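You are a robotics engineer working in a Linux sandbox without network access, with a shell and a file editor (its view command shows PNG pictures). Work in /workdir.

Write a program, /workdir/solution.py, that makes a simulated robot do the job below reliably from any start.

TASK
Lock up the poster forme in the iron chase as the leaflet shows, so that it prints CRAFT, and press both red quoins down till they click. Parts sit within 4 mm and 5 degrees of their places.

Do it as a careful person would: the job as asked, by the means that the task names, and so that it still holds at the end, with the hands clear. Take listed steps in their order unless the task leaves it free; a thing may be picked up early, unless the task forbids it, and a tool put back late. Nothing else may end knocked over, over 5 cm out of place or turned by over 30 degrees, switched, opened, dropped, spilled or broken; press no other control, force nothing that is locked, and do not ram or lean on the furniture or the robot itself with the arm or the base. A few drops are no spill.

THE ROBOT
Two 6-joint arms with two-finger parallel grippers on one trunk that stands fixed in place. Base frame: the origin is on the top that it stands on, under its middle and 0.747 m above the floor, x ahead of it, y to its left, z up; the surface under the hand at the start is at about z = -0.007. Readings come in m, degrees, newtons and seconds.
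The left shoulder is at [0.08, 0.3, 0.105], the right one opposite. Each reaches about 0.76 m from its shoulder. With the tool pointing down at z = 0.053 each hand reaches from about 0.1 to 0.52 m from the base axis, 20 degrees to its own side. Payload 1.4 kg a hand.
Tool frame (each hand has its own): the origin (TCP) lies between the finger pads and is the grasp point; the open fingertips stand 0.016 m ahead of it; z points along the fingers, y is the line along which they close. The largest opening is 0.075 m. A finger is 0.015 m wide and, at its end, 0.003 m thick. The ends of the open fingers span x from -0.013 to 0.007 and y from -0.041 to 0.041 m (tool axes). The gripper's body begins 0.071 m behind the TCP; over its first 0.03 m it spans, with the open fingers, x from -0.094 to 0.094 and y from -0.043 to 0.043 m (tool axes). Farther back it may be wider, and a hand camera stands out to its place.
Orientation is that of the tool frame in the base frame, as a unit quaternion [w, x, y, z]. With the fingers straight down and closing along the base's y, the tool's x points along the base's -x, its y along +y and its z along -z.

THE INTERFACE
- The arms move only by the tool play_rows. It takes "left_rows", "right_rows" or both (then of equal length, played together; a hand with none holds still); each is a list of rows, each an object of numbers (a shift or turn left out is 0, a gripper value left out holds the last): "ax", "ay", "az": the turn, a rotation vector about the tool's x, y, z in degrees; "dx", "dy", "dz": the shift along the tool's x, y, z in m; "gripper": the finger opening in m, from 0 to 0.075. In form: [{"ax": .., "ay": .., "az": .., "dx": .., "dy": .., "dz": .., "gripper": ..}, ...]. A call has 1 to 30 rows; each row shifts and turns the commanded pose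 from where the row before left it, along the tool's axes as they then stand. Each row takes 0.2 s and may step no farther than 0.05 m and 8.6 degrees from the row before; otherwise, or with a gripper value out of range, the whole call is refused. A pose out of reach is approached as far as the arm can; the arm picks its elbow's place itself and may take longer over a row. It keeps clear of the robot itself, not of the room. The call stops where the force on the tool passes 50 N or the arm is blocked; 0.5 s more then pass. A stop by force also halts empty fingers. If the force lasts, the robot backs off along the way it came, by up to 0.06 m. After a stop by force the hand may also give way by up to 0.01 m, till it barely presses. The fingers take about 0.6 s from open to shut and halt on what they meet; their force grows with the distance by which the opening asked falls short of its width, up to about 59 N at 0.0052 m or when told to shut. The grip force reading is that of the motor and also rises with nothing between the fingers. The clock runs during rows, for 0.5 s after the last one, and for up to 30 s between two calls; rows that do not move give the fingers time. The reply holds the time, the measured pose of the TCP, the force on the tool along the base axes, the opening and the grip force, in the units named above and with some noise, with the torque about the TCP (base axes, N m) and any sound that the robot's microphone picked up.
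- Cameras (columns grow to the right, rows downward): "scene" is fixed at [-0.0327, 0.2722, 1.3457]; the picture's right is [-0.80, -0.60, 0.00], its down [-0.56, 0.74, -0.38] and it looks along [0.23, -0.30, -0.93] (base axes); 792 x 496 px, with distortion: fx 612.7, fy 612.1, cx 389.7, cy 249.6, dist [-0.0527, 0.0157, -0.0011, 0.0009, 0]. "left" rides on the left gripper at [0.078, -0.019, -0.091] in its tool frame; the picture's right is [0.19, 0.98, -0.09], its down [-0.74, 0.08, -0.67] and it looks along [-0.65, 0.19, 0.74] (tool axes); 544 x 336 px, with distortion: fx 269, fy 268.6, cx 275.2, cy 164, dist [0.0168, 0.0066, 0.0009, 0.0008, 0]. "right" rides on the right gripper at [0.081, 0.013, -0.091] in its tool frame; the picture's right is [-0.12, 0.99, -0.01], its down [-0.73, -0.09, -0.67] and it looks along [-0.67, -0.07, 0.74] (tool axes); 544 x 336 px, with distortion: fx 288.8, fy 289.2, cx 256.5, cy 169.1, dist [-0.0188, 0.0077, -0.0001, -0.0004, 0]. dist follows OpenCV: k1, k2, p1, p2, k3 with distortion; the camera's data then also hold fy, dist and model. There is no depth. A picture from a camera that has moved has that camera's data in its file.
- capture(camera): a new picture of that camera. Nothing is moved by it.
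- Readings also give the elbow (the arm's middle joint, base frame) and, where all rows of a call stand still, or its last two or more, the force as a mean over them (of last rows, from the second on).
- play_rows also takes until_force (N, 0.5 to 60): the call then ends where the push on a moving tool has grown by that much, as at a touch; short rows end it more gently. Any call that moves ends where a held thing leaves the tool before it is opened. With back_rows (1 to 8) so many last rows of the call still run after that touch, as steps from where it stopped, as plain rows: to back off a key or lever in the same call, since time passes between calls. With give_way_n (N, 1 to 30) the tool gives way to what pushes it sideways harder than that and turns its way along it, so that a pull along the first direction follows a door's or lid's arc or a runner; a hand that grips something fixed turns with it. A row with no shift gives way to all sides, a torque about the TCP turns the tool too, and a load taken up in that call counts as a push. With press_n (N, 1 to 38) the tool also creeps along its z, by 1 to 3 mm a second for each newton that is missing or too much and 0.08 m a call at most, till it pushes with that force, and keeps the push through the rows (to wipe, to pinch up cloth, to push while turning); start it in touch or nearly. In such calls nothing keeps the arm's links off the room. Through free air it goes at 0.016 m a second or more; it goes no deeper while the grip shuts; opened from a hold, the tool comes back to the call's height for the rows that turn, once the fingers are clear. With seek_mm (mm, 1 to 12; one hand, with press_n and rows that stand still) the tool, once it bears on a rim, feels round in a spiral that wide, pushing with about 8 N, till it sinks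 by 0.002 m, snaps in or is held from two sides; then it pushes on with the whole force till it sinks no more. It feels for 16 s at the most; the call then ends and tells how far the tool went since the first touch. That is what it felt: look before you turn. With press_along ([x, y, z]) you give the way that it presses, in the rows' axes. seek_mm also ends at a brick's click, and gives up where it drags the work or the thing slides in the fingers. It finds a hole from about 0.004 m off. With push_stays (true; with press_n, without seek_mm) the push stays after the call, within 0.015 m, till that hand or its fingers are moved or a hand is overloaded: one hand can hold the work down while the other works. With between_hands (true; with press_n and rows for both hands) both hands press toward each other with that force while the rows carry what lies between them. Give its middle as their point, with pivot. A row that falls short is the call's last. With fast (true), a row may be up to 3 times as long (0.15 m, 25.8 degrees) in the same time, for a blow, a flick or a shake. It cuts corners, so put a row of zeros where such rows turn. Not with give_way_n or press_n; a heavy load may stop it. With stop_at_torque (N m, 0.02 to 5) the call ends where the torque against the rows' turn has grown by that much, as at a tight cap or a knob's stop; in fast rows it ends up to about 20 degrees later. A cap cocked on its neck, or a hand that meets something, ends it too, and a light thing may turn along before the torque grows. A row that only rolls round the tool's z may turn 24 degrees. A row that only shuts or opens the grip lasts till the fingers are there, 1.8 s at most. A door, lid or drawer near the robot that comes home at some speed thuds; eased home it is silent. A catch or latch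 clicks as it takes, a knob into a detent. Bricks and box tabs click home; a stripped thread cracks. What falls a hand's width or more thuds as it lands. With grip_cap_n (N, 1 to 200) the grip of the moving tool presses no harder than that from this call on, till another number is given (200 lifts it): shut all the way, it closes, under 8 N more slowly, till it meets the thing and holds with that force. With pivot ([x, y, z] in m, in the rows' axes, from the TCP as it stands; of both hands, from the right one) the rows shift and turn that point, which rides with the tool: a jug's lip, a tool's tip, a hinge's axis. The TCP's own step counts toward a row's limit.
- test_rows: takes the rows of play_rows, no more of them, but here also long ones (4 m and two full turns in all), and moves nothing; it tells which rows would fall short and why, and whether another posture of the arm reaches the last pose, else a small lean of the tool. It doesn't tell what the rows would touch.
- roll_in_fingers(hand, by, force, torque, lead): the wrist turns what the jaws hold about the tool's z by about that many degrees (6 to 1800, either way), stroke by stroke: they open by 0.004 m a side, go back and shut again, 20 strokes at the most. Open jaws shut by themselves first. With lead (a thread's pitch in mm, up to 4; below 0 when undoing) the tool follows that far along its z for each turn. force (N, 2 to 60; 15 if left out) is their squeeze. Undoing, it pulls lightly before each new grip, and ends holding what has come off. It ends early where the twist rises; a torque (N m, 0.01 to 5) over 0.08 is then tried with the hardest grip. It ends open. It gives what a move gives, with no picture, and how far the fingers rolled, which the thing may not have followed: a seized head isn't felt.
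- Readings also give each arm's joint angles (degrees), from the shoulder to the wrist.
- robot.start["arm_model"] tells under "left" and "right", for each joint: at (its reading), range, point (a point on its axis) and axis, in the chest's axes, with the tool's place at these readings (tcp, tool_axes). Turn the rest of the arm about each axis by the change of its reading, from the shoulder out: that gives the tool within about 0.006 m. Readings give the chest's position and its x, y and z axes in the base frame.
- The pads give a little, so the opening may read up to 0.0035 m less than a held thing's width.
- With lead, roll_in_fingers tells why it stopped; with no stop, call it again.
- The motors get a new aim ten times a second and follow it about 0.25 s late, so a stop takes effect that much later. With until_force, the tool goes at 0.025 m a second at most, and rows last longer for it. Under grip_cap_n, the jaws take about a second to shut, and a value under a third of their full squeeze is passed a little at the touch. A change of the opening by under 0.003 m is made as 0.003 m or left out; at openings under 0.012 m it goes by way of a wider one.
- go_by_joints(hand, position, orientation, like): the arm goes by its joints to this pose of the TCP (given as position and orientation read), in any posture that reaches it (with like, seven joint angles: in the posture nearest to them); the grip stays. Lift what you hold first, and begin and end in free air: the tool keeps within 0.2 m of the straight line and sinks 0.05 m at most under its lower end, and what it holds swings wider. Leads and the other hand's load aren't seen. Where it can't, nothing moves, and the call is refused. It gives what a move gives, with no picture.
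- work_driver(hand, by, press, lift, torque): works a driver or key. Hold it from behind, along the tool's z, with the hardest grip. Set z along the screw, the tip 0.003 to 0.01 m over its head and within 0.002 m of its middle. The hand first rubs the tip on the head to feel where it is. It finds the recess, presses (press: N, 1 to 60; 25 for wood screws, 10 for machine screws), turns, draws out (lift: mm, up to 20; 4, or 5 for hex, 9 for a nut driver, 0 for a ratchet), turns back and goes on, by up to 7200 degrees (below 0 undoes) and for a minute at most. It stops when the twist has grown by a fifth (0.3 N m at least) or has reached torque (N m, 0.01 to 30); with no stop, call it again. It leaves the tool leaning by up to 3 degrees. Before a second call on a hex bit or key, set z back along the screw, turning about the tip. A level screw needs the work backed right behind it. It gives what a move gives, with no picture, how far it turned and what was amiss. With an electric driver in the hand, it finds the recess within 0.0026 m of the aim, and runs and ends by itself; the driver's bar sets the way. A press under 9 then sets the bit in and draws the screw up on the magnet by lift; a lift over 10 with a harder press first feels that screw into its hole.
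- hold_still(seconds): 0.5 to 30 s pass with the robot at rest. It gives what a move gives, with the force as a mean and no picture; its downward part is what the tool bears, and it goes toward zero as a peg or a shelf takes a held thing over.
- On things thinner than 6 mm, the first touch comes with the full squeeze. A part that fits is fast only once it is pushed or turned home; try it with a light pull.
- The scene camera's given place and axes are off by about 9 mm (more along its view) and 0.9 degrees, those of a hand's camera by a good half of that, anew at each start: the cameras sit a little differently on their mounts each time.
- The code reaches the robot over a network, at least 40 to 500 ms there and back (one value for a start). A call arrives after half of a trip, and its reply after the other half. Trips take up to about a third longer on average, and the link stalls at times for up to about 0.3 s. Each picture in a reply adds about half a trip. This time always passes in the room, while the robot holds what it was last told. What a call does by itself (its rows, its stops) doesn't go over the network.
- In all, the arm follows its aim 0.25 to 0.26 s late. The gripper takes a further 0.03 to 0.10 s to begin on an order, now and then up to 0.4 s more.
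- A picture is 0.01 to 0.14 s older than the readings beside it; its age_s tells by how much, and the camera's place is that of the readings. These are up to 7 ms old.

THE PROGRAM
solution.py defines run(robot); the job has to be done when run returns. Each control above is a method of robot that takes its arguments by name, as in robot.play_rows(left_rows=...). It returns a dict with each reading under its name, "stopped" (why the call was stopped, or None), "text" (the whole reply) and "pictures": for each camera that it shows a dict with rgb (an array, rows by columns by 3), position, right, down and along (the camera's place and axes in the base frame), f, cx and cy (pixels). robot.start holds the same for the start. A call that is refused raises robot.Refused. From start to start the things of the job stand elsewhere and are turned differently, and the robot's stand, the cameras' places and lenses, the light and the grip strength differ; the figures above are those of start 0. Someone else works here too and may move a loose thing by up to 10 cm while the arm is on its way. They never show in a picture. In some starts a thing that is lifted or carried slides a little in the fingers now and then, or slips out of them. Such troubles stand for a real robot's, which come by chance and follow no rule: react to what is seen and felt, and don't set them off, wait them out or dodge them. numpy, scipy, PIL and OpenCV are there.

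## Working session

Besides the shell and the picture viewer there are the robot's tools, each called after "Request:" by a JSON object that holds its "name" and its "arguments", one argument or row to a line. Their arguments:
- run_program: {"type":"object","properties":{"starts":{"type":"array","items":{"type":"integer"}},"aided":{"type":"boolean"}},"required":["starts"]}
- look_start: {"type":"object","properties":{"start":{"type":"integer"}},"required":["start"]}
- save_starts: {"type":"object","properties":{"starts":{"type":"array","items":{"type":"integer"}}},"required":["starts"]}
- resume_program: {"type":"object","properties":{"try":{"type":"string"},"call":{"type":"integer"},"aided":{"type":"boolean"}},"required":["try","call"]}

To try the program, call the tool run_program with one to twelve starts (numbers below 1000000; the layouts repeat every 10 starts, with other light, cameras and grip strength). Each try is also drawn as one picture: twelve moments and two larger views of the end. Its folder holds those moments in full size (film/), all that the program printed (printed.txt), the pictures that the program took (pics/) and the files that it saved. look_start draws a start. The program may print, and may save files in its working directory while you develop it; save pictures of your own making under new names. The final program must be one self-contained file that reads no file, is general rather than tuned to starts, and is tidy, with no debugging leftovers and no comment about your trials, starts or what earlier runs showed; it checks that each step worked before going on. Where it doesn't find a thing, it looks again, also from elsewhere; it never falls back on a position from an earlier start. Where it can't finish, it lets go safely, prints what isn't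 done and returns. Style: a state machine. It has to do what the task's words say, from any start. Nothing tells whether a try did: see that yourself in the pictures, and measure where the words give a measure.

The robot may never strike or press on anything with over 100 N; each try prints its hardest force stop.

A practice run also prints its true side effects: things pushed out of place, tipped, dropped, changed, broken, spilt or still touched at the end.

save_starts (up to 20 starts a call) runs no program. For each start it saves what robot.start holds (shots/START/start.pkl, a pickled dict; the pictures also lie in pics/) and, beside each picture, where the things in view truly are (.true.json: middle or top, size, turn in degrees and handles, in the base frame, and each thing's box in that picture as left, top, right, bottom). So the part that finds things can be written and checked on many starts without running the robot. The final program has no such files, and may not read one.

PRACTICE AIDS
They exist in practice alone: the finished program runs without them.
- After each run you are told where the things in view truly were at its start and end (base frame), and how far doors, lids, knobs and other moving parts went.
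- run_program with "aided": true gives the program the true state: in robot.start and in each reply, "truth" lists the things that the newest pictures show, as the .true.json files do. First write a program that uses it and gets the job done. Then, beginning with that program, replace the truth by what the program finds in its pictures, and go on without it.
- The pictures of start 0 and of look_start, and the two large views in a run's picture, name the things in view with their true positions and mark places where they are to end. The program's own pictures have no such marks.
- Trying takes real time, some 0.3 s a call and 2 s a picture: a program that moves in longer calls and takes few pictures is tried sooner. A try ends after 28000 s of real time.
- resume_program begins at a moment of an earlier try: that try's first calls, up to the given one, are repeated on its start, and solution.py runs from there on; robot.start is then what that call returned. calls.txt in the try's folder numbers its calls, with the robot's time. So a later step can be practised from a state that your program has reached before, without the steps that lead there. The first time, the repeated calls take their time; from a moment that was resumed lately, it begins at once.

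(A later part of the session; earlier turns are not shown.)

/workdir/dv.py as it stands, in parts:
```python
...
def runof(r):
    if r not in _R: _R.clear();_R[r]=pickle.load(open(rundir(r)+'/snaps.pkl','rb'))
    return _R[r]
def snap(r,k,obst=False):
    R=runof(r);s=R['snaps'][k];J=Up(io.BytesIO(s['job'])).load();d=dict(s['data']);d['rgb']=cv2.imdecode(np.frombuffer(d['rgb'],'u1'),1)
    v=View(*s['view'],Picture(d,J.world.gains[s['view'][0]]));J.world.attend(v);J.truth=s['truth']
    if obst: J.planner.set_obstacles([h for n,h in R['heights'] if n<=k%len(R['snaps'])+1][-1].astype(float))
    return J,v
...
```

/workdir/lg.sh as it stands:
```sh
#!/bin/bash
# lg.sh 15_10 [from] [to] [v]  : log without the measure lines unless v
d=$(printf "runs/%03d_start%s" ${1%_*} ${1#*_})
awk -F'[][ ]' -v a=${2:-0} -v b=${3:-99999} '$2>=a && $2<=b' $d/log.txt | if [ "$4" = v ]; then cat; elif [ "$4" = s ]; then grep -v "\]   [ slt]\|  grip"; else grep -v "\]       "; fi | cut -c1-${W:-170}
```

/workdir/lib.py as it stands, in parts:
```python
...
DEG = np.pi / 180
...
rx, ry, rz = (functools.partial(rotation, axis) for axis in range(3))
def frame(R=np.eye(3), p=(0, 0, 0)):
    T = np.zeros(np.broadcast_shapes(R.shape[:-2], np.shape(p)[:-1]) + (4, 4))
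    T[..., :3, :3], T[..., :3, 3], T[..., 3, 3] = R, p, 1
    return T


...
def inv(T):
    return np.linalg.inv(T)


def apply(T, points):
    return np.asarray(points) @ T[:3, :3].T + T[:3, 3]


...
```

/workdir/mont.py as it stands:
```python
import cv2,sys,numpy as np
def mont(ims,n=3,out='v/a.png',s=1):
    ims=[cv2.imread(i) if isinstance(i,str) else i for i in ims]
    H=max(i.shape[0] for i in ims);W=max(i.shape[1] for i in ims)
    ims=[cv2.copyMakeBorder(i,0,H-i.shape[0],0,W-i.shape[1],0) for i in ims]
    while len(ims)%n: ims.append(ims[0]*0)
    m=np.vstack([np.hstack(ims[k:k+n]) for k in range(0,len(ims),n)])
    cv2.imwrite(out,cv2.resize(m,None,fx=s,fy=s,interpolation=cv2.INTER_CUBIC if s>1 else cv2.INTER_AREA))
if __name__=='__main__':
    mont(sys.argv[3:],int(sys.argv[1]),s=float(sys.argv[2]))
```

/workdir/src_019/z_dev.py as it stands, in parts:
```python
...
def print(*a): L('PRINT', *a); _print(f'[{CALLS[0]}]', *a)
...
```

Request:
{"name": "run_program", "arguments": {
  "starts": [30,31,32,33,34,39,41,43,19,14],
  "aided": true
}}

```text
start 30: the program ran to its end; ended at 1267 s after 650 calls; force stops 0; side effects: none; picture: runs/020_start30/film.png
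truly, at the start (base frame, m): iron chase middle [0.3, -0.091, 0.001], turned -86.0 degrees; wooden t letter middle [0.451, 0.082, 0.005], turned 70.0 degrees; wooden f letter middle [0.058, 0.151, 0.005], turned 25.0 degrees; wooden a letter middle [0.255, 0.108, 0.005], turned -56.0 degrees; wooden r letter middle [0.424, -0.132, 0.005], turned -162.0 degrees; wooden c letter middle [0.31, 0.162, 0.005], turned 84.0 degrees; wooden arrow block middle [0.269, -0.256, 0.005], turned -7.0 degrees; long furniture strip middle [0.136, -0.465, 0.001], turned -53.0 degrees; long furniture strip middle [0.289, -0.348, 0.001], turned 4.0 degrees; short furniture strip middle [0.426, -0.423, 0.001], turned -120.0 degrees; long wedge quoin middle [0.153, -0.009, 0.004], turned 70.0 degrees; short wedge quoin middle [0.153, 0.115, 0.004], turned -31.0 degrees; wooden k letter middle [0.387, 0.303, 0.005], turned -68.0 degrees; wooden e letter middle [0.36, 0.231, 0.006], turned -111.0 degrees; cardboard core middle [0.327, -0.574, 0.126], turned 11.0 degrees; tub middle [0.644, -0.452, 0.057], turned -110.0 degrees
truly, at the end (base frame, m): iron chase middle [0.3, -0.091, 0.001], turned -86.0 degrees; wooden t letter middle [0.316, -0.008, 0.008], turned -86.0 degrees; wooden f letter middle [0.318, -0.035, 0.008], turned -86.0 degrees; wooden a letter middle [0.321, -0.066, 0.008], turned -86.0 degrees; wooden r letter middle [0.323, -0.101, 0.008], turned -86.0 degrees; wooden c letter middle [0.326, -0.133, 0.008], turned -86.0 degrees; wooden arrow block middle [0.284, -0.074, 0.008], turned -86.0 degrees; long furniture strip middle [0.354, -0.069, 0.005], turned 94.0 degrees; long furniture strip middle [0.264, -0.075, 0.005], turned 94.0 degrees; short furniture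 strip middle [0.315, -0.158, 0.005], turned -176.0 degrees; long wedge quoin middle [0.245, -0.077, 0.008], turned 94.0 degrees; short wedge quoin middle [0.316, -0.177, 0.008], turned -86.0 degrees; cardboard core middle [0.327, -0.573, 0.126], turned 11.0 degrees; wooden k letter middle [0.387, 0.303, 0.005], turned -68.0 degrees; wooden e letter middle [0.36, 0.231, 0.006], turned -111.0 degrees; chemical bottle middle [0.457, -0.616, 0.1], turned -164.0 degrees
[228] PICK: the left hand is held up
[647] The forme is locked up.
calls 650 looks 124 t 1267 cpu 106 scale 0.959 clicked 2

start 31: the program ran to its end; ended at 1090 s after 625 calls; force stops 0; side effects: none; picture: runs/020_start31/film.png
truly, at the start (base frame, m): iron chase middle [0.287, -0.169, -0.002], turned -89.0 degrees; wooden t letter middle [0.243, 0.064, 0.001], turned 113.0 degrees; wooden f letter middle [0.094, -0.105, 0.001], turned -145.0 degrees; wooden a letter middle [0.126, 0.041, 0.001], turned 82.0 degrees; wooden r letter middle [0.116, 0.17, 0.001], turned 23.0 degrees; wooden c letter middle [0.379, 0.021, 0.001], turned 177.0 degrees; wooden arrow block middle [0.327, -0.317, 0.001], turned 179.0 degrees; long furniture strip middle [0.127, -0.58, -0.002], turned 19.0 degrees; long furniture strip middle [0.285, -0.407, -0.002], turned 7.0 degrees; short furniture strip middle [0.318, -0.476, -0.002], turned 0.0 degrees; long wedge quoin middle [0.169, -0.364, 0.001], turned 82.0 degrees; short wedge quoin middle [0.046, 0.089, 0.001], turned 31.0 degrees; wooden k letter middle [0.413, 0.161, 0.001], turned -120.0 degrees; wooden e letter middle [0.32, 0.128, 0.002], turned -102.0 degrees; poster forme leaflet middle [0.576, -0.119, 0.123], turned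 -86.0 degrees; developer tank middle [0.352, -0.71, 0.055], turned -4.0 degrees
truly, at the end (base frame, m): iron chase middle [0.288, -0.169, -0.002], turned -89.0 degrees; wooden t letter middle [0.309, -0.085, 0.005], turned -89.0 degrees; wooden f letter middle [0.309, -0.113, 0.005], turned -89.0 degrees; wooden a letter middle [0.31, -0.145, 0.005], turned -89.0 degrees; wooden r letter middle [0.311, -0.18, 0.005], turned -89.0 degrees; wooden c letter middle [0.312, -0.212, 0.005], turned -89.0 degrees; wooden arrow block middle [0.273, -0.151, 0.005], turned -89.0 degrees; long furniture strip middle [0.253, -0.151, 0.002], turned -89.0 degrees; long furniture strip middle [0.343, -0.149, 0.002], turned 91.0 degrees; short furniture strip middle [0.3, -0.237, 0.002], turned 1.0 degrees; long wedge quoin middle [0.235, -0.154, 0.006], turned -89.0 degrees; short wedge quoin middle [0.292, -0.256, 0.005], turned -89.0 degrees; wooden e letter middle [0.32, 0.128, 0.002], turned -102.0 degrees; wooden k letter middle [0.413, 0.161, 0.001], turned -120.0 degrees; developer tank middle [0.352, -0.71, 0.055], turned -4.0 degrees; cardboard core middle [0.018, -0.739, 0.135], turned 144.0 degrees
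[133] PICK: the T is not where it was
[561] PRESS: the side quoin did not click
[581] PRESS: the side quoin did not click
[602] PRESS: the side quoin did not click
[623] PRESS: the side quoin did not click
[623] Not done: the head strip is not checked, the letter T is not checked, the letter F is not checked, the letter A is not checked, the letter R is not checked, the letter C is not checked, the arrow is not checked, the foot strip is not checked, the side strip is not checked, the side quoin is not checked, the foot quoin is not checked, the side quoin has not clicked, the foot quoin has not clicked
calls 625 looks 122 t 1090 cpu 97 scale 0.962 clicked 0

start 32: the program ran to its end; ended at 1171 s after 562 calls; force stops 0; side effects: none; picture: runs/020_start32/film.png
truly, at the start (base frame, m): iron chase middle [0.3, 0.137, 0.002], turned -112.0 degrees; wooden t letter middle [0.453, 0.539, 0.006], turned -85.0 degrees; wooden f letter middle [0.382, 0.321, 0.006], turned 103.0 degrees; wooden a letter middle [0.175, 0.228, 0.006], turned -117.0 degrees; wooden r letter middle [0.115, 0.158, 0.006], turned -51.0 degrees; wooden c letter middle [0.274, 0.4, 0.006], turned 36.0 degrees; wooden arrow block middle [0.337, -0.05, 0.006], turned -11.0 degrees; long furniture strip middle [0.335, -0.122, 0.002], turned 11.0 degrees; long furniture strip middle [0.151, -0.042, 0.002], turned 80.0 degrees; short furniture strip middle [0.236, -0.291, 0.002], turned -101.0 degrees; long wedge quoin middle [0.445, 0.094, 0.005], turned -59.0 degrees; short wedge quoin middle [0.279, 0.326, 0.005], turned 73.0 degrees; wooden k letter middle [0.426, 0.39, 0.005], turned -114.0 degrees; wooden e letter middle [0.351, 0.42, 0.008], turned 63.0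 degrees; poster forme leaflet middle [0.606, 0.005, 0.127], turned -98.0 degrees
truly, at the end (base frame, m): iron chase middle [0.302, 0.137, 0.002], turned -112.0 degrees; wooden t letter middle [0.354, 0.205, 0.01], turned -112.0 degrees; wooden f letter middle [0.344, 0.179, 0.01], turned -112.0 degrees; wooden a letter middle [0.332, 0.15, 0.01], turned -112.0 degrees; wooden r letter middle [0.318, 0.117, 0.01], turned -112.0 degrees; wooden c letter middle [0.306, 0.088, 0.01], turned -112.0 degrees; wooden arrow block middle [0.296, 0.16, 0.01], turned -112.0 degrees; long furniture strip middle [0.277, 0.167, 0.006], turned 67.0 degrees; long furniture strip middle [0.36, 0.133, 0.006], turned -112.0 degrees; short furniture strip middle [0.285, 0.07, 0.006], turned 158.0 degrees; long wedge quoin middle [0.259, 0.175, 0.009], turned -112.0 degrees; short wedge quoin middle [0.278, 0.053, 0.009], turned -112.0 degrees; wooden e letter middle [0.351, 0.42, 0.008], turned 63.0 degrees; wooden k letter middle [0.426, 0.39, 0.005], turned -114.0 degrees
[559] The forme is locked up.
calls 562 looks 121 t 1171 cpu 109 scale 0.961 clicked 2

start 33: the program ran to its end; ended at 1049 s after 617 calls; force stops 1, the hardest at 79 N; side effects: none; picture: runs/020_start33/film.png
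truly, at the start (base frame, m): iron chase middle [0.292, 0.066, -0.001], turned -81.0 degrees; wooden t letter middle [0.156, 0.286, 0.003], turned 36.0 degrees; wooden f letter middle [0.312, 0.245, 0.003], turned -47.0 degrees; wooden a letter middle [0.189, 0.454, 0.003], turned 9.0 degrees; wooden r letter middle [0.323, 0.315, 0.003], turned -85.0 degrees; wooden c letter middle [0.078, 0.158, 0.003], turned -165.0 degrees; wooden arrow block middle [0.376, -0.067, 0.003], turned 5.0 degrees; long furniture strip middle [0.389, -0.148, -0.001], turned 8.0 degrees; long furniture strip middle [0.198, -0.177, -0.001], turned -13.0 degrees; short furniture strip middle [0.466, -0.281, -0.001], turned 35.0 degrees; long wedge quoin middle [0.457, 0.163, 0.002], turned -103.0 degrees; short wedge quoin middle [0.219, 0.299, 0.002], turned 0.0 degrees; cardboard core middle [0.528, -0.419, 0.137], turned -123.0 degrees; wooden k letter middle [0.44, 0.431, 0.003], turned -108.0 degrees; wooden e letter middle [0.285, 0.411, 0.018], turned -122.0 degrees; poster forme leaflet middle [0.618, 0.136, 0.124], turned -96.0 degrees
truly, at the end (base frame, m): iron chase middle [0.292, 0.066, -0.001], turned -81.0 degrees; wooden t letter middle [0.301, 0.15, 0.006], turned -81.0 degrees; wooden f letter middle [0.306, 0.124, 0.006], turned -81.0 degrees; wooden a letter middle [0.311, 0.093, 0.006], turned -81.0 degrees; wooden r letter middle [0.316, 0.059, 0.006], turned -81.0 degrees; wooden c letter middle [0.321, 0.028, 0.006], turned -81.0 degrees; wooden arrow block middle [0.275, 0.082, 0.006], turned -81.0 degrees; long furniture strip middle [0.255, 0.079, 0.003], turned 99.0 degrees; long furniture strip middle [0.343, 0.093, 0.003], turned 99.0 degrees;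 short furniture strip middle [0.312, 0.002, 0.003], turned 9.0 degrees; long wedge quoin middle [0.237, 0.076, 0.006], turned -81.0 degrees; short wedge quoin middle [0.316, -0.016, 0.006], turned -81.0 degrees; wooden e letter middle [0.285, 0.411, 0.018], turned -122.0 degrees; tub middle [0.271, 0.601, 0.056], turned -173.0 degrees; cardboard core middle [0.528, -0.419, 0.137], turned -123.0 degrees; wooden k letter middle [0.44, 0.431, 0.003], turned -108.0 degrees
[582] PRESS: the side quoin did not click
[614] The forme is locked up.
calls 617 looks 120 t 1049 cpu 111 scale 0.946 clicked 2

start 34: the program ran to its end; ended at 998 s after 559 calls; force stops 0; side effects: none; picture: runs/020_start34/film.png
truly, at the start (base frame, m): iron chase middle [0.32, 0.145, 0.001], turned -78.0 degrees; wooden t letter middle [0.163, 0.259, 0.005], turned -166.0 degrees; wooden f letter middle [0.122, 0.532, 0.005], turned 31.0 degrees; wooden a letter middle [0.282, 0.405, 0.005], turned -112.0 degrees; wooden r letter middle [0.455, 0.304, 0.005], turned 161.0 degrees; wooden c letter middle [0.303, 0.337, 0.005], turned 32.0 degrees; wooden arrow block middle [0.486, -0.089, 0.005], turned -77.0 degrees; long furniture strip middle [0.234, -0.022, 0.001], turned 167.0 degrees; long furniture strip middle [0.301, -0.093, 0.001], turned 164.0 degrees; short furniture strip middle [0.149, -0.175, 0.001], turned 117.0 degrees; long wedge quoin middle [0.475, 0.171, 0.004], turned 114.0 degrees; short wedge quoin middle [0.36, 0.602, 0.004], turned -120.0 degrees; wooden k letter middle [0.477, 0.442, 0.012], turned 121.0 degrees; wooden e letter middle [0.315, 0.5, 0.006], turned -59.0 degrees; oil can middle [0.662, -0.313, 0.087], turned -139.0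 degrees; poster forme leaflet middle [0.634, 0.136, 0.126], turned -94.0 degrees
truly, at the end (base frame, m): iron chase middle [0.323, 0.147, 0.001], turned -78.0 degrees; wooden t letter middle [0.329, 0.231, 0.009], turned -78.0 degrees; wooden f letter middle [0.334, 0.204, 0.009], turned -78.0 degrees; wooden a letter middle [0.34, 0.174, 0.009], turned -78.0 degrees; wooden r letter middle [0.347, 0.14, 0.009], turned -78.0 degrees; wooden c letter middle [0.353, 0.11, 0.009], turned -78.0 degrees; wooden arrow block middle [0.306, 0.162, 0.009], turned -78.0 degrees; long furniture strip middle [0.373, 0.176, 0.005], turned 102.0 degrees; long furniture strip middle [0.286, 0.158, 0.005], turned 102.0 degrees; short furniture strip middle [0.345, 0.084, 0.005], turned 12.0 degrees; long wedge quoin middle [0.268, 0.154, 0.008], turned 102.0 degrees; short wedge quoin middle [0.35, 0.066, 0.008], turned 102.0 degrees; wooden e letter middle [0.315, 0.5, 0.006], turned -59.0 degrees; cardboard core middle [0.006, 0.647, 0.139], turned -43.0 degrees; wooden k letter middle [0.477, 0.442, 0.012], turned 121.0 degrees
[557] The forme is locked up.
calls 559 looks 119 t 998 cpu 84 scale 0.937 clicked 2

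start 39: the program ran to its end; ended at 1033 s after 609 calls; force stops 0; side effects: none; picture: runs/020_start39/film.png
truly, at the start (base frame, m): iron chase middle [0.23, 0.178, 0.003], turned -78.0 degrees; wooden t letter middle [0.284, 0.481, 0.007], turned 37.0 degrees; wooden f letter middle [0.39, 0.325, 0.007], turned -104.0 degrees; wooden a letter middle [0.445, 0.267, 0.007], turned -28.0 degrees; wooden r letter middle [0.369, 0.153, 0.007], turned 97.0 degrees; wooden arrow block middle [0.349, -0.03, 0.007], turned -41.0 degrees; long furniture strip middle [0.127, -0.036, 0.003], turned -159.0 degrees; long furniture strip middle [0.337, -0.133, 0.003], turned -71.0 degrees; short furniture strip middle [0.201, -0.159, 0.003], turned 43.0 degrees; long wedge quoin middle [0.292, 0.363, 0.006], turned -139.0 degrees; short wedge quoin middle [0.377, 0.518, 0.006], turned -143.0 degrees; wooden k letter middle [0.441, 0.408, 0.007], turned -88.0 degrees; wooden e letter middle [0.355, 0.457, 0.007], turned -109.0 degrees; oil can middle [0.602, 0.469, 0.089], turned 42.0 degrees; poster forme leaflet middle [0.607, 0.033, 0.128], turned -93.0 degrees; developer tank middle [0.088, 0.614, 0.061], turned 125.0 degrees
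truly, at the end (base frame, m): iron chase middle [0.23, 0.178, 0.003], turned -78.0 degrees; wooden t letter middle [0.235, 0.26, 0.01], turned -78.0 degrees; wooden f letter middle [0.241, 0.234, 0.01], turned -78.0 degrees; wooden a letter middle [0.247, 0.205, 0.01], turned -78.0 degrees; wooden r letter middle [0.254, 0.172, 0.01], turned -78.0 degrees; wooden c letter middle [0.26, 0.142, 0.01], turned -78.0 degrees; wooden arrow block middle [0.213, 0.193, 0.01], turned -78.0 degrees; long furniture strip middle [0.279, 0.207, 0.007], turned 102.0 degrees; long furniture strip middle [0.194, 0.189, 0.007], turned -78.0 degrees; short furniture strip middle [0.253, 0.117, 0.007], turned 12.0 degrees; long wedge quoin middle [0.176, 0.185, 0.01], turned 102.0 degrees; short wedge quoin middle [0.257, 0.099, 0.01], turned 102.0 degrees; wooden e letter middle [0.355, 0.457, 0.007], turned -109.0 degrees; wooden k letter middle [0.441, 0.408, 0.007], turned -88.0 degrees; developer tank middle [0.088, 0.614, 0.061], turned 125.0 degrees
[517] SET: the left hand is held up
[607] The forme is locked up.
calls 609 looks 131 t 1032 cpu 101 scale 0.917 clicked 2

start 41: the program ran to its end; ended at 965 s after 564 calls; force stops 0; side effects: none; picture: runs/020_start41/film.png
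truly, at the start (base frame, m): iron chase middle [0.287, -0.169, -0.002], turned -89.0 degrees; wooden t letter middle [0.243, 0.064, 0.001], turned 113.0 degrees; wooden f letter middle [0.094, -0.105, 0.001], turned -145.0 degrees; wooden a letter middle [0.126, 0.041, 0.001], turned 82.0 degrees; wooden r letter middle [0.116, 0.17, 0.001], turned 23.0 degrees; wooden c letter middle [0.379, 0.021, 0.001], turned 177.0 degrees; wooden arrow block middle [0.327, -0.317, 0.001], turned 179.0 degrees; long furniture strip middle [0.127, -0.58, -0.002], turned 19.0 degrees; long furniture strip middle [0.285, -0.407, -0.002], turned 7.0 degrees; short furniture strip middle [0.318, -0.476, -0.002], turned 0.0 degrees; long wedge quoin middle [0.169, -0.364, 0.001], turned 82.0 degrees; short wedge quoin middle [0.046, 0.089, 0.001], turned 31.0 degrees; wooden k letter middle [0.413, 0.161, 0.001], turned -120.0 degrees; wooden e letter middle [0.32, 0.128, 0.002], turned -102.0 degrees; poster forme leaflet middle [0.576, -0.119, 0.123], turned -86.0 degrees; developer tank middle [0.352, -0.71, 0.055], turned -4.0 degrees
truly, at the end (base frame, m): iron chase middle [0.288, -0.169, -0.002], turned -89.0 degrees; wooden t letter middle [0.308, -0.086, 0.005], turned -89.0 degrees; wooden f letter middle [0.309, -0.113, 0.005], turned -89.0 degrees; wooden a letter middle [0.31, -0.145, 0.005], turned -89.0 degrees; wooden r letter middle [0.311, -0.18, 0.005], turned -89.0 degrees; wooden c letter middle [0.312, -0.212, 0.005], turned -89.0 degrees; wooden arrow block middle [0.273, -0.151, 0.005], turned -89.0 degrees; long furniture strip middle [0.253, -0.143, 0.008], turned -89.0 degrees; long furniture strip middle [0.343, -0.149, 0.002], turned 91.0 degrees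; short furniture strip middle [0.3, -0.237, 0.002], turned 1.0 degrees; long wedge quoin middle [0.233, -0.152, 0.005], turned 91.0 degrees; short wedge quoin middle [0.3, -0.256, 0.005], turned -88.0 degrees; wooden e letter middle [0.32, 0.128, 0.002], turned -102.0 degrees; wooden k letter middle [0.413, 0.161, 0.001], turned -120.0 degrees; developer tank middle [0.352, -0.71, 0.055], turned -4.0 degrees; cardboard core middle [0.018, -0.739, 0.135], turned 144.0 degrees
[120] PICK: the T is not where it was
[380] SET: the right arm stopped: stopped in row 8 (right hand): the held thing left the tool; the commanded pose is now the measured one
[380] RECOVER: the long strip is not where it was
[562] Not done: the foot strip is not checked
calls 564 looks 126 t 965 cpu 100 scale 0.962 clicked 2

start 43: the program ran to its end; ended at 869 s after 505 calls; force stops 0; side effects: none; picture: runs/020_start43/film.png
truly, at the start (base frame, m): iron chase middle [0.292, 0.066, -0.001], turned -81.0 degrees; wooden t letter middle [0.156, 0.286, 0.003], turned 36.0 degrees; wooden f letter middle [0.312, 0.245, 0.003], turned -47.0 degrees; wooden a letter middle [0.189, 0.454, 0.003], turned 9.0 degrees; wooden r letter middle [0.323, 0.315, 0.003], turned -85.0 degrees; wooden c letter middle [0.078, 0.158, 0.003], turned -165.0 degrees; wooden arrow block middle [0.376, -0.067, 0.003], turned 5.0 degrees; long furniture strip middle [0.389, -0.148, -0.001], turned 8.0 degrees; long furniture strip middle [0.198, -0.177, -0.001], turned -13.0 degrees; short furniture strip middle [0.466, -0.281, -0.001], turned 35.0 degrees; long wedge quoin middle [0.457, 0.163, 0.002], turned -103.0 degrees; short wedge quoin middle [0.219, 0.299, 0.002], turned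 0.0 degrees; cardboard core middle [0.528, -0.419, 0.137], turned -123.0 degrees; wooden k letter middle [0.44, 0.431, 0.003], turned -108.0 degrees; wooden e letter middle [0.285, 0.411, 0.018], turned -122.0 degrees; poster forme leaflet middle [0.618, 0.136, 0.124], turned -96.0 degrees
truly, at the end (base frame, m): iron chase middle [0.292, 0.067, -0.001], turned -81.0 degrees; wooden t letter middle [0.301, 0.151, 0.006], turned -81.0 degrees; wooden f letter middle [0.306, 0.124, 0.006], turned -81.0 degrees; wooden a letter middle [0.311, 0.093, 0.006], turned -81.0 degrees; wooden r letter middle [0.316, 0.059, 0.006], turned -81.0 degrees; wooden c letter middle [0.321, 0.028, 0.006], turned -81.0 degrees; wooden arrow block middle [0.276, 0.083, 0.006], turned -81.0 degrees; long furniture strip middle [0.256, 0.079, 0.003], turned 99.0 degrees; long furniture strip middle [0.343, 0.094, 0.003], turned 99.0 degrees; short furniture strip middle [0.313, 0.002, 0.003], turned 9.0 degrees; long wedge quoin middle [0.237, 0.076, 0.006], turned -80.0 degrees; short wedge quoin middle [0.316, -0.016, 0.006], turned -81.0 degrees; wooden e letter middle [0.285, 0.411, 0.018], turned -122.0 degrees; tub middle [0.271, 0.601, 0.056], turned -173.0 degrees; cardboard core middle [0.528, -0.419, 0.137], turned -123.0 degrees; wooden k letter middle [0.44, 0.431, 0.003], turned -108.0 degrees
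[503] The forme is locked up.
calls 505 looks 117 t 869 cpu 100 scale 0.947 clicked 2

start 19: the program ran to its end; ended at 917 s after 524 calls; force stops 0; side effects: none; picture: runs/020_start19/film.png
truly, at the start (base frame, m): iron chase middle [0.23, 0.178, 0.003], turned -78.0 degrees; wooden t letter middle [0.284, 0.481, 0.007], turned 37.0 degrees; wooden f letter middle [0.39, 0.325, 0.007], turned -104.0 degrees; wooden a letter middle [0.445, 0.267, 0.007], turned -28.0 degrees; wooden r letter middle [0.369, 0.153, 0.007], turned 97.0 degrees; wooden arrow block middle [0.349, -0.03, 0.007], turned -41.0 degrees; long furniture strip middle [0.127, -0.036, 0.003], turned -159.0 degrees; long furniture strip middle [0.337, -0.133, 0.003], turned -71.0 degrees; short furniture strip middle [0.201, -0.159, 0.003], turned 43.0 degrees; long wedge quoin middle [0.292, 0.363, 0.006], turned -139.0 degrees; short wedge quoin middle [0.377, 0.518, 0.006], turned -143.0 degrees; wooden k letter middle [0.441, 0.408, 0.007], turned -88.0 degrees; wooden e letter middle [0.355, 0.457, 0.007], turned -109.0 degrees; oil can middle [0.602, 0.469, 0.089], turned 42.0 degrees; poster forme leaflet middle [0.607, 0.033, 0.128], turned -93.0 degrees; developer tank middle [0.088, 0.614, 0.061], turned 125.0 degrees
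truly, at the end (base frame, m): iron chase middle [0.231, 0.179, 0.003], turned -78.0 degrees; wooden t letter middle [0.236, 0.261, 0.01], turned -78.0 degrees; wooden f letter middle [0.242, 0.235, 0.01], turned -78.0 degrees; wooden a letter middle [0.248, 0.205, 0.01], turned -78.0 degrees; wooden r letter middle [0.255, 0.172, 0.01], turned -78.0 degrees; wooden c letter middle [0.261, 0.142, 0.01], turned -78.0 degrees; wooden arrow block middle [0.214, 0.193, 0.01], turned -78.0 degrees; long furniture strip middle [0.28, 0.207, 0.007], turned 102.0 degrees; long furniture strip middle [0.195, 0.189, 0.007], turned -78.0 degrees; short furniture strip middle [0.253, 0.117, 0.007], turned 12.0 degrees; long wedge quoin middle [0.177, 0.185, 0.01], turned 102.0 degrees; short wedge quoin middle [0.258, 0.1, 0.01], turned 102.0 degrees; wooden e letter middle [0.355, 0.457, 0.007], turned -109.0 degrees; wooden k letter middle [0.441, 0.408, 0.007], turned -88.0 degrees; developer tank middle [0.088, 0.614, 0.061], turned 125.0 degrees
[400] PICK: the short strip is not where it was
[521] The forme is locked up.
calls 524 looks 119 t 916 cpu 91 scale 0.918 clicked 2

start 14: the program ran to its end; ended at 899 s after 573 calls; force stops 0; side effects: none; picture: runs/020_start14/film.png
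truly, at the start (base frame, m): iron chase middle [0.32, 0.145, 0.001], turned -78.0 degrees; wooden t letter middle [0.163, 0.259, 0.005], turned -166.0 degrees; wooden f letter middle [0.122, 0.532, 0.005], turned 31.0 degrees; wooden a letter middle [0.282, 0.405, 0.005], turned -112.0 degrees; wooden r letter middle [0.455, 0.304, 0.005], turned 161.0 degrees; wooden c letter middle [0.303, 0.337, 0.005], turned 32.0 degrees; wooden arrow block middle [0.486, -0.089, 0.005], turned -77.0 degrees; long furniture strip middle [0.234, -0.022, 0.001], turned 167.0 degrees; long furniture strip middle [0.301, -0.093, 0.001], turned 164.0 degrees; short furniture strip middle [0.149, -0.175, 0.001], turned 117.0 degrees; long wedge quoin middle [0.475, 0.171, 0.004], turned 114.0 degrees; short wedge quoin middle [0.36, 0.602, 0.004], turned -120.0 degrees; wooden k letter middle [0.477, 0.442, 0.012], turned 121.0 degrees; wooden e letter middle [0.315, 0.5, 0.006], turned -59.0 degrees; oil can middle [0.662, -0.313, 0.087], turned -139.0 degrees; poster forme leaflet middle [0.634, 0.136, 0.126], turned -94.0 degrees
truly, at the end (base frame, m): iron chase middle [0.32, 0.145, 0.001], turned -78.0 degrees; wooden t letter middle [0.326, 0.229, 0.009], turned -79.0 degrees; wooden f letter middle [0.331, 0.202, 0.009], turned -79.0 degrees; wooden a letter middle [0.337, 0.172, 0.009], turned -79.0 degrees; wooden r letter middle [0.344, 0.138, 0.009], turned -79.0 degrees; wooden c letter middle [0.35, 0.108, 0.009], turned -79.0 degrees; wooden arrow block middle [0.303, 0.16, 0.009], turned -79.0 degrees; long furniture strip middle [0.37, 0.174, 0.005], turned 102.0 degrees; long furniture strip middle [0.283, 0.156, 0.005], turned 101.0 degrees; short furniture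 strip middle [0.343, 0.082, 0.005], turned 12.0 degrees; long wedge quoin middle [0.265, 0.152, 0.008], turned 101.0 degrees; short wedge quoin middle [0.347, 0.064, 0.008], turned 102.0 degrees; wooden e letter middle [0.315, 0.5, 0.006], turned -59.0 degrees; cardboard core middle [0.006, 0.647, 0.139], turned -43.0 degrees; wooden k letter middle [0.477, 0.442, 0.012], turned 121.0 degrees
[570] The forme is locked up.
calls 573 looks 119 t 899 cpu 81 scale 0.939 clicked 2
```

```bash
cd /workdir && export OMP_NUM_THREADS=1 OPENBLAS_NUM_THREADS=1; W=190 ./lg.sh 20_31 490 583 | grep -v "look\|travel" | head -80
```

```text
[492 857s]   slide n=3 miss 0.9/1.5 (0.2 -0.4 0.7) z (28.1) F [0.3, 0.6, -0.2]
[493 858s]   grip (0.0 18.5)
[494 860s]   slide n=1 miss 3.8/inf (0.6 -3.6 -0.9) z (74.0) F [-0.1, -0.3, -0.9]
[494 860s] SET side quoin cpu 91
[500 872s]   slide n=3 miss 1.1/2.0 (-0.1 -0.5 -1.0) z (53.8) F [1.1, 0.6, -0.5]
[507 881s]   slide n=6 miss 0.3/1.0 (-0.2 -0.2 -0.1) z (51.6) F [0.4, 0.8, 0.0]
[510 886s]   slide n=3 miss 1.6/2.0 (-0.7 -0.4 -1.3) z (38.6) F [-0.9, -1.3, -1.3]
[511 888s]   grip (23.2 23.4)
[512 890s]   slide n=1 miss 1.4/inf (1.2 0.2 0.7) z (82.5) F [0.5, 0.0, -0.7]
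[513 890s]   => side quoin (-0.6 -2.2 1.1)<0.2> true (-0.2 -1.5) 1 z6 t0
[515 890s] PICK foot quoin cpu 93
[515 890s]   grasp right w 19.2 cost 3.1 tilt 16 at (160.3 -358.4 -0.1) 
[520 901s]   slide n=2 miss 2.0/3.0 (-1.3 -0.2 -1.5) z (49.0) F [0.8, 0.8, 0.1]
[524 906s]   slide n=3 miss 0.9/1.5 (0.4 0.8 -0.2) z (29.0) F [-0.1, 0.2, 0.2]
[525 908s]   grip (0.0 18.5)
[526 910s]   slide n=1 miss 1.3/inf (1.0 -0.4 0.1) z (73.8) F [0.2, 0.3, -2.4]
[526 910s] SET foot quoin cpu 93
[531 922s]   slide n=1 miss 1.6/2.0 (1.2 0.8 -0.7) z (52.9) F [1.6, -0.1, 0.0]
[538 931s]   slide n=6 miss 1.0/1.0 (0.8 0.0 0.6) z (50.9) F [-1.1, 0.4, -0.4]
[539 934s]   slide n=1 miss 1.2/2.0 (0.2 -1.1 0.0) z (37.9) F [-0.9, -0.2, 0.1]
[540 935s]   grip (23.2 23.4)
[541 937s]   slide n=1 miss 4.2/inf (2.9 -2.9 -0.7) z (81.9) F [-0.2, -0.8, -1.1]
[542 937s]   => foot quoin (1.7 1.2 1.1)<-0.3> true (2.1 0.7) 0 z5 t0
[542 937s] PRESS side quoin cpu 95
[550 951s]   slide n=4 miss 0.7/1.0 (0.6 -0.2 -0.2) z (45.9) F [0.7, -0.4, -1.9]
[551 953s]   press 8 (305.5 -251.6 33.2) [0.3, -0.6, 7.7]
[553 956s]   press 16 (306.2 -250.9 32.1) [0.4, 0.1, 16.4]
[555 960s]   press 26 (306.0 -250.5 31.4) [-0.1, -0.7, 24.0]
[557 964s]   press 38 (304.5 -250.7 25.5) [-2.2, -0.8, 35.8]
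[559 971s]   press 38 (304.6 -250.5 25.3) [-1.3, -1.7, 38.9]
[561 974s]   slide n=1 miss 3.3/inf (-3.2 -0.8 0.1) z (84.8) F [-0.2, 0.0, 0.3]
[561 974s] PRINT PRESS: the side quoin did not click
[561 974s] RECOVER side quoin cpu 95
[561 974s] PRESS side quoin cpu 95
[570 988s]   slide n=5 miss 0.9/1.0 (-0.2 -0.6 0.5) z (45.9) F [-0.4, -0.3, 0.3]
[571 990s]   press 8 (300.6 -251.6 31.6) [0.4, 0.6, 8.2]
[573 993s]   press 16 (301.1 -251.6 30.8) [0.8, 0.2, 15.3]
[575 996s]   press 26 (300.6 -251.5 29.4) [0.3, 1.0, 25.4]
[577 1000s]   press 38 (298.2 -252.1 24.8) [-1.8, -0.6, 35.2]
[579 1008s]   press 38 (297.9 -252.0 24.6) [0.0, 0.5, 39.2]
[581 1011s]   slide n=1 miss 1.5/inf (-1.2 -0.7 -0.2) z (84.6) F [0.3, -0.6, -1.4]
[581 1011s] PRINT PRESS: the side quoin did not click
[581 1011s] RECOVER side quoin cpu 96
[581 1011s] PRESS side quoin cpu 96
```

```bash
cd /workdir && W=260 ./lg.sh 20_33 560 612 | grep -v "travel" | head -60
```

```text
[560 946s]   slide n=1 miss 0.5/inf (0.5 -0.1 0.0) z (83.2) F [1.0, -0.7, -1.0]
[561 946s]   look #115 left (241.3 68.6 83.2) <60.3 9.9 105.1 61.4 97.3 -18.7>
[561 946s]   => foot quoin (0.2 0.2 1.0)<-0.6> true (0.2 -0.4) 0 z5 t0
[561 946s] PRESS side quoin cpu 109
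[565 952s]   look #116 left (317.9 -21.5 73.4) <46.4 34.3 72.9 70.8 89.0 56.7>
[571 963s]   slide n=6 miss 1.2/1.0 (0.8 -0.8 0.3) z (45.7) F [0.8, -1.0, -1.0]
[572 965s]   press 8 (315.3 -24.0 35.8) [1.6, -1.7, 6.4]
[574 968s]   press 16 (314.4 -26.3 34.2) [0.4, 1.8, 11.9]
[576 972s]   press 26 (314.8 -29.7 32.8) [1.4, 2.3, 18.1]
[578 976s]   press 38 (314.7 -29.7 31.1) [-1.2, 6.4, 28.7]
[580 980s]   ! play_rows stopped in row 16 (left hand): the force on the tool passed its limit at 79 N (the readings are from after the stop); the commanded pose is now the measured one {'stops so far': '1, the hardest at 79 N', 'stopped in row 16 (left hand)'
[580 980s]   press 38 (319.9 -37.1 26.5) [0.2, -0.2, 1.7]
[581 981s]   ! go_by_joints None {'stops so far': '1, the hardest at 79 N'}
[582 983s]   ! play_rows None {'stops so far': '1, the hardest at 79 N'}
[582 983s]   slide n=1 miss 2.1/inf (1.4 1.4 0.2) z (75.9) F [-0.4, 0.3, -0.6]
[582 983s] PRINT PRESS: the side quoin did not click
[582 983s] RECOVER side quoin cpu 109
[582 983s] PRESS side quoin cpu 109
[585 990s]   ! play_rows None {'stops so far': '1, the hardest at 79 N'}
[586 992s]   ! play_rows None {'stops so far': '1, the hardest at 79 N'}
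[587 992s]   look #117 left (322.7 -20.2 72.9) <57.1 25.3 86.6 66.3 89.0 -112.7>
[588 996s]   ! play_rows None {'stops so far': '1, the hardest at 79 N'}
[589 997s]   ! play_rows None {'stops so far': '1, the hardest at 79 N'}
[590 1000s]   ! play_rows None {'stops so far': '1, the hardest at 79 N'}
[591 1002s]   ! play_rows None {'stops so far': '1, the hardest at 79 N'}
[591 1002s]   slide n=4 miss 1.0/1.0 (-0.1 0.9 -0.4) z (45.7) F [0.4, -0.3, -0.7]
[592 1004s]   ! play_rows None {'stops so far': '1, the hardest at 79 N'}
[592 1004s]   press 8 (312.7 -24.5 35.9) [0.3, -0.5, 5.9]
[593 1005s]   ! go_by_joints None {'stops so far': '1, the hardest at 79 N'}
[594 1007s]   ! play_rows None {'stops so far': '1, the hardest at 79 N'}
[594 1007s]   press 16 (312.7 -24.2 35.2) [-1.8, 0.7, 11.9]
[595 1008s]   ! go_by_joints None {'stops so far': '1, the hardest at 79 N'}
[596 1011s]   ! play_rows None {'stops so far': '1, the hardest at 79 N'}
[596 1011s]   press 26 (312.5 -25.6 34.5) [-3.8, 2.1, 21.2]
[597 1012s]   ! go_by_joints None {'stops so far': '1, the hardest at 79 N'}
[598 1015s]   ! play_rows None {'heard': 'snap', 'stops so far': '1, the hardest at 79 N'}
[598 1015s]   press 38 (311.7 -23.6 28.5) [-8.2, 5.3, 30.1]
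[599 1016s]   ! go_by_joints None {'stops so far': '1, the hardest at 79 N'}
[600 1018s]   ! play_rows None {'stops so far': '1, the hardest at 79 N'}
[600 1018s]   slide n=1 miss 1.3/inf (0.2 -0.2 1.2) z (86.2) F [-0.4, -0.2, -0.9]
[600 1018s]   => side quoin (-0.5 -1.8 0.0)<0.5> true (0.6 -1.1) 0 z3 t15
[600 1018s] PRESS foot quoin cpu 110
[603 1023s]   ! play_rows None {'stops so far': '1, the hardest at 79 N'}
[604 1023s]   look #118 left (243.0 70.2 72.4) <55.8 11.8 104.8 61.5 88.9 -24.7>
[605 1026s]   ! play_rows None {'stops so far': '1, the hardest at 79 N'}
[605 1026s]   slide n=1 miss 0.5/1.0 (-0.2 0.1 0.2) z (45.6) F [1.0, 0.4, -0.4]
[606 1028s]   ! play_rows None {'stops so far': '1, the hardest at 79 N'}
[606 1028s]   press 8 (233.2 69.1 34.0) [0.5, -0.8, 8.5]
[607 1029s]   ! go_by_joints None {'stops so far': '1, the hardest at 79 N'}
[608 1032s]   ! play_rows None {'heard': 'snap', 'stops so far': '1, the hardest at 79 N'}
[608 1032s]   press 16 (232.9 69.2 32.6) [-1.1, -1.2, 14.7]
[609 1033s]   ! go_by_joints None {'stops so far': '1, the hardest at 79 N'}
[610 1035s]   ! play_rows None {'stops so far': '1, the hardest at 79 N'}
[610 1035s]   slide n=1 miss 0.8/inf (0.6 -0.3 0.4) z (86.2) F [0.1, -0.6, -1.1]
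[610 1035s]   => foot quoin (-0.1 0.2 0.0)<-0.5> true (-0.8 -0.3) 0 z5 t0
[610 1035s] CHECK  cpu 110
```

```bash
cd /workdir && export OMP_NUM_THREADS=1 OPENBLAS_NUM_THREADS=1; cat > t14.py <<'E'
# press summary per run
from dv import *
import os
def tq(s,key):
    t=s['truth'] or []
    ch=[u for u in t if u['name']=='iron chase'];q=[u for u in t if key in u['name']]
    if not ch or not q: return '?'
    C=frame(rz(ch[0]['yaw']*DEG),ch[0]['centre']);p=apply(inv(C),q[0]['centre'])*1000
    return f"({p[0]:.1f} {p[1]:.1f} {p[2]:.1f}) foot {(q[0]['foot_top_z'][0]-ch[0]['foot_top_z'][0])*1000:.1f} t{q[0]['tilt']}"
for r in sys.argv[1:]:
    R=runof(r);print('==',r,'scale',round(snap(r,-1)[0].world.scale,3));rec=R['rec'];ev=[];first=None
    for i,(c,n,k,rep) in enumerate(rec):
        if 'press_n' in k:
            first=first or c
            h='left' if 'left_rows' in k else 'right'
            if k['press_n']==8 or 'p0' not in dir(): p0=np.array(rec[i-1][3][h+'_position'])
            d=(np.array(rep[h+'_position'])-p0)*1000
            ev.append((c,f"  {k['press_n']}:{rep[h+'_wrist_force'][2]:.0f}N({d[0]:.0f},{d[1]:.0f},{d[2]:.0f}){rep.get('heard','')}"))
    S=[s for s in R['snaps'] if s['call']>(first or 1e9)-10]
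    ev+=[(s['call'],f"\n S {tq(s,'short wedge')} L {tq(s,'long wedge')}") for s in S]
    print(''.join(e for _,e in sorted(ev))[1:])
E
python3 t14.py 19_15 19_16 19_17 19_18 20_30 20_31 20_32 20_33 20_34 20_39 20_41 20_43 20_19 20_14; python3 -c "
from dv import *
R=runof('20_31');print([t for t in R['snaps'][-1]['truth'] if 'wedge' in t['name'] or 'chase' in t['name']]);print([x[3]['text'] for x in R['rec'] if x[0]==557][0][:1500])"
```

```text
== 19_15 scale 1.037
 S (93.6 10.9 9.0) foot 6.0 t0 L (-20.0 -58.1 9.0) foot 6.0 t0
 S (93.6 10.9 9.0) foot 6.0 t0 L (-20.0 -58.1 9.0) foot 6.0 t0  8:9N(0,0,-4)  16:14N(-0,-0,-4)  26:24N(0,-1,-5)snap
 S (93.6 9.9 8.0) foot 4.0 t0 L (-20.0 -58.1 9.0) foot 6.0 t0  8:7N(-1,-2,-4)  16:16N(-1,-2,-5)  26:24N(-2,-2,-6)snap
 S (93.6 9.9 8.0) foot 4.0 t0 L (-20.0 -58.1 8.0) foot 4.0 t0
== 19_16 scale 0.972
 S (87.9 11.4 9.0) foot 5.0 t0 L (-17.8 -54.9 9.0) foot 5.0 t0
 S (87.9 11.4 9.0) foot 5.0 t0 L (-17.8 -54.9 9.0) foot 5.0 t0  8:8N(3,1,-4)  16:14N(3,1,-4)  26:22N(3,1,-6)snap
 S (87.9 11.4 8.0) foot 4.0 t0 L (-17.8 -54.9 9.0) foot 5.0 t0  8:6N(3,2,-4)  16:16N(3,3,-5)snap
 S (87.9 11.4 8.0) foot 4.0 t0 L (-17.8 -54.9 8.0) foot 4.0 t0
== 19_17 scale 0.951
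 S (85.4 10.5 8.0) foot 5.0 t0 L (-18.7 -52.7 8.0) foot 5.0 t0
 S (85.4 10.5 8.0) foot 5.0 t0 L (-18.7 -52.7 8.0) foot 5.0 t0  8:9N(0,-1,-4)  16:14N(0,-2,-5)  26:21N(0,-1,-6)snap
 S (85.4 10.5 7.0) foot 4.0 t0 L (-18.7 -52.7 8.0) foot 5.0 t0  8:9N(3,-2,-4)  16:14N(3,-2,-6)snap
 S (85.4 10.5 7.0) foot 4.0 t0 L (-18.7 -52.7 7.0) foot 4.0 t0
== 19_18 scale 0.999
 S ? L ?  8:9N(1,-0,-4)  16:14N(1,-0,-4)  26:24N(0,-0,-6)snap
 S ? L ?  8:8N(3,-2,-5)  16:16N(3,-2,-5)  26:23N(3,-2,-6)snap
 S ? L ?
== 20_30 scale 0.959
 S (87.0 11.0 8.0) foot 6.0 t0 L (-17.8 -53.9 8.0) foot 6.0 t0
 S (87.0 11.0 8.0) foot 6.0 t0 L (-17.8 -53.9 8.0) foot 6.0 t0  8:8N(-1,-0,-3)  16:15N(-1,-0,-4)snap
 S (86.9 10.0 7.0) foot 4.0 t0 L (-17.8 -53.9 8.0) foot 6.0 t0  8:9N(0,-0,-5)snap
 S (86.9 10.0 7.0) foot 4.0 t0 L (-17.8 -53.9 7.0) foot 4.0 t0
 S (86.9 10.0 7.0) foot 4.0 t0 L (-17.8 -53.9 7.0) foot 4.0 t0
== 20_31 scale 0.962
 S (86.2 8.5 8.0) foot 6.0 t0 L (-15.9 -52.7 8.0) foot 5.0 t0
 S (86.2 8.5 8.0) foot 6.0 t0 L (-15.9 -52.7 8.0) foot 5.0 t0  8:8N(7,2,-4)  16:16N(7,2,-5)  26:24N(7,3,-6)  38:36N(6,2,-12)  38:39N(6,3,-12)
 S (86.2 8.5 7.0) foot 4.0 t0 L (-15.9 -52.7 8.0) foot 5.0 t0  8:8N(3,1,-6)  16:15N(3,1,-7)  26:25N(3,2,-8)  38:35N(0,1,-13)  38:39N(-0,1,-13)
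 S (86.2 8.5 7.0) foot 4.0 t0 L (-15.9 -52.7 8.0) foot 5.0 t0  8:9N(7,1,-5)  16:17N(7,1,-6)  26:25N(7,1,-7)  38:36N(4,1,-12)  38:39N(4,1,-12)
 S (86.2 8.5 7.0) foot 4.0 t0 L (-15.9 -52.7 8.0) foot 5.0 t0  8:6N(5,1,-6)  16:15N(6,1,-8)  26:23N(5,1,-9)  38:35N(3,1,-14)  38:38N(1,0,-15)
== 20_32 scale 0.961
 S (86.9 9.2 8.0) foot 6.0 t0 L (-18.8 -55.0 8.0) foot 6.0 t0  8:7N(0,-1,-5)snap
 S (86.9 9.2 7.0) foot 5.0 t0 L (-18.8 -55.0 8.0) foot 6.0 t0  8:8N(6,-3,-5)snap
 S (86.9 9.2 7.0) foot 5.0 t0 L (-19.1 -54.1 7.0) foot 5.0 t0
== 20_33 scale 0.946
 S (85.3 7.8 8.0) foot 5.0 t0 L (-17.5 -52.9 8.0) foot 5.0 t0  8:6N(2,-2,-5)  16:12N(2,-4,-6)  26:18N(2,-8,-8)  38:29N(2,-8,-9)  38:2N(7,-15,-14)
 S (85.4 8.7 8.0) foot 3.0 t15 L (-17.5 -52.9 8.0) foot 5.0 t0  8:6N(2,-3,-3)  16:12N(2,-3,-4)  26:21N(1,-5,-5)  38:30N(1,-2,-11)snap
 S (84.7 10.9 7.0) foot 4.0 t0 L (-18.5 -52.8 8.0) foot 5.0 t0  8:8N(-0,-0,-4)  16:15N(-1,-0,-5)snap
 S (84.7 10.9 7.0) foot 4.0 t0 L (-18.5 -52.8 7.0) foot 4.0 t0
== 20_34 scale 0.937
 S (84.8 9.6 8.0) foot 5.0 t0 L (-18.3 -52.3 8.0) foot 5.0 t0  8:6N(1,-1,-2)  16:13N(1,-1,-3)  26:21N(-0,-1,-4)  38:30N(-2,1,-9)snap
 S (84.8 9.6 7.0) foot 4.0 t0 L (-18.3 -52.3 8.0) foot 5.0 t0  8:9N(1,-1,-3)  16:15N(1,-1,-4)  26:24N(1,-1,-6)snap
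 S (84.8 9.6 7.0) foot 4.0 t0 L (-18.3 -52.3 7.0) foot 4.0 t0
== 20_39 scale 0.917
 S (82.9 10.0 8.0) foot 5.0 t0 L (-18.1 -51.4 8.0) foot 5.0 t0
 S (82.9 10.0 8.0) foot 5.0 t0 L (-18.1 -51.4 8.0) foot 5.0 t0  8:8N(0,-1,-6)  16:15N(-0,-2,-7)  26:22N(-0,-2,-9)snap
 S (82.9 10.0 7.0) foot 4.0 t0 L (-18.1 -51.4 8.0) foot 5.0 t0  8:8N(2,-3,-6)  16:16N(2,-3,-7)  26:26N(2,-4,-9)snap
 S (82.9 10.0 7.0) foot 4.0 t0 L (-18.1 -51.4 7.0) foot 4.0 t0
== 20_41 scale 0.961
 S (86.2 8.5 8.0) foot 5.0 t0 L (-18.0 -54.7 8.0) foot 5.0 t0
 S (86.2 8.5 8.0) foot 5.0 t0 L (-18.0 -54.7 8.0) foot 5.0 t0  8:8N(0,1,-4)  16:14N(2,0,-5)snap
 S (87.2 10.5 7.0) foot 4.0 t0 L (-18.0 -54.7 8.0) foot 5.0 t0  8:9N(0,1,-5)  16:17N(-1,1,-6)snap
 S (87.2 10.5 7.0) foot 4.0 t0 L (-18.0 -54.7 7.0) foot 4.0 t0
 S (87.2 10.5 7.0) foot 4.0 t0 L (-18.0 -54.7 7.0) foot 4.0 t0
 S (87.2 10.5 7.0) foot 4.0 t0 L (-18.0 -54.7 7.0) foot 4.0 t0
 S (87.2 10.5 7.0) foot 4.0 t0 L (-18.0 -54.7 7.0) foot 4.0 t0
== 20_43 scale 0.947
 S (85.7 10.7 8.0) foot 5.0 t0 L (-19.5 -52.6 8.0) foot 5.0 t0
 S (85.7 10.7 8.0) foot 5.0 t0 L (-19.5 -52.6 8.0) foot 5.0 t0  8:8N(0,-1,-6)snap
 S (85.7 10.7 7.0) foot 4.0 t0 L (-19.5 -52.6 8.0) foot 5.0 t0  8:8N(4,-8,-5)snap
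 S (85.7 10.7 7.0) foot 4.0 t0 L (-17.5 -52.9 7.0) foot 4.0 t0
== 20_19 scale 0.918
 S (82.9 10.0 8.0) foot 5.0 t0 L (-17.1 -51.6 8.0) foot 5.0 t0
 S (82.9 10.0 8.0) foot 5.0 t0 L (-17.1 -51.6 8.0) foot 5.0 t0  8:9N(0,-1,-5)  16:15N(0,-1,-6)snap
 S (82.9 10.0 7.0) foot 4.0 t0 L (-17.1 -51.6 8.0) foot 5.0 t0  8:7N(5,-6,-4)  16:15N(5,-6,-6)snap
 S (82.9 10.0 7.0) foot 4.0 t0 L (-17.1 -51.6 7.0) foot 4.0 t0
== 20_14 scale 0.939
 S (84.8 9.6 8.0) foot 5.0 t0 L (-18.3 -52.3 8.0) foot 5.0 t0  8:8N(-0,0,-4)  16:12N(-1,-1,-4)  26:19N(-2,-1,-5)  38:29N(-3,0,-10)snap
 S (84.8 9.6 7.0) foot 4.0 t0 L (-18.3 -52.3 8.0) foot 5.0 t0  8:10N(2,-2,-6)  16:16N(2,-3,-6)  26:24N(2,-2,-8)snap
 S (84.8 9.6 7.0) foot 4.0 t0 L (-18.3 -52.3 7.0) foot 4.0 t1
[{'name': 'iron chase', 'centre': [0.288, -0.169, -0.002], 'size': [0.229, 0.163, 0.016], 'yaw': -89.0, 'tilt': 0, 'foot_top_z': [-0.01, 0.006]}, {'name': 'long wedge quoin', 'centre': [0.235, -0.154, 0.006], 'size': [0.097, 0.019, 0.021], 'yaw': -89.0, 'tilt': 0, 'foot_top_z': [-0.005, 0.017]}, {'name': 'short wedge quoin', 'centre': [0.298, -0.255, 0.005], 'size': [0.019, 0.054, 0.021], 'yaw': -89.0, 'tilt': 0, 'foot_top_z': [-0.006, 0.015]}]
time: 963.6
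left_position: [0.2268, 0.3945, 0.2711]
left_orientation: [0.343, -0.243, 0.903, 0.092]
left_wrist_force: [1.2, -0.8, 0.2]
left_mean force: [0.27, -0.13, 0.75]
left_ft_torque: [0.01, 0.02, -0.01]
left_opening: 0.0374
left_grasp_force: 0.1
left_joint angles: [-29.1, -34.9, 0.0, 99.7, 73.6, 90.7, 0.8]
left_elbow: [-0.054, 0.236, 0.322]
right_position: [0.3045, -0.2507, 0.0255]
right_orientation: [0.044, -0.009, 0.999, 0.016]
right_wrist_force: [-2.2, -0.8, 35.8]
right_mean force: [-0.79, -1.15, 24.68]
right_ft_torque: [-0.08, 0.23, -0.03]
right_opening: 0.0
right_grasp_force: 40.7
right_joint angles: [9.2, 4.1, 0.0, 123.0, 47.6, 88.9, 8.3]
right_elbow: [0.0982, -0.2941, 0.3681]
right joints allow a turn about the tool's z of: [110.0, -130.0]
chest position: [-0.0001, -0.0, 0.105]
chest axes: [[1.0, 0.0, 0.0004], [0.0, 1.0, -0.0003], [-0.0004, 0.0003, 1.0]]
```

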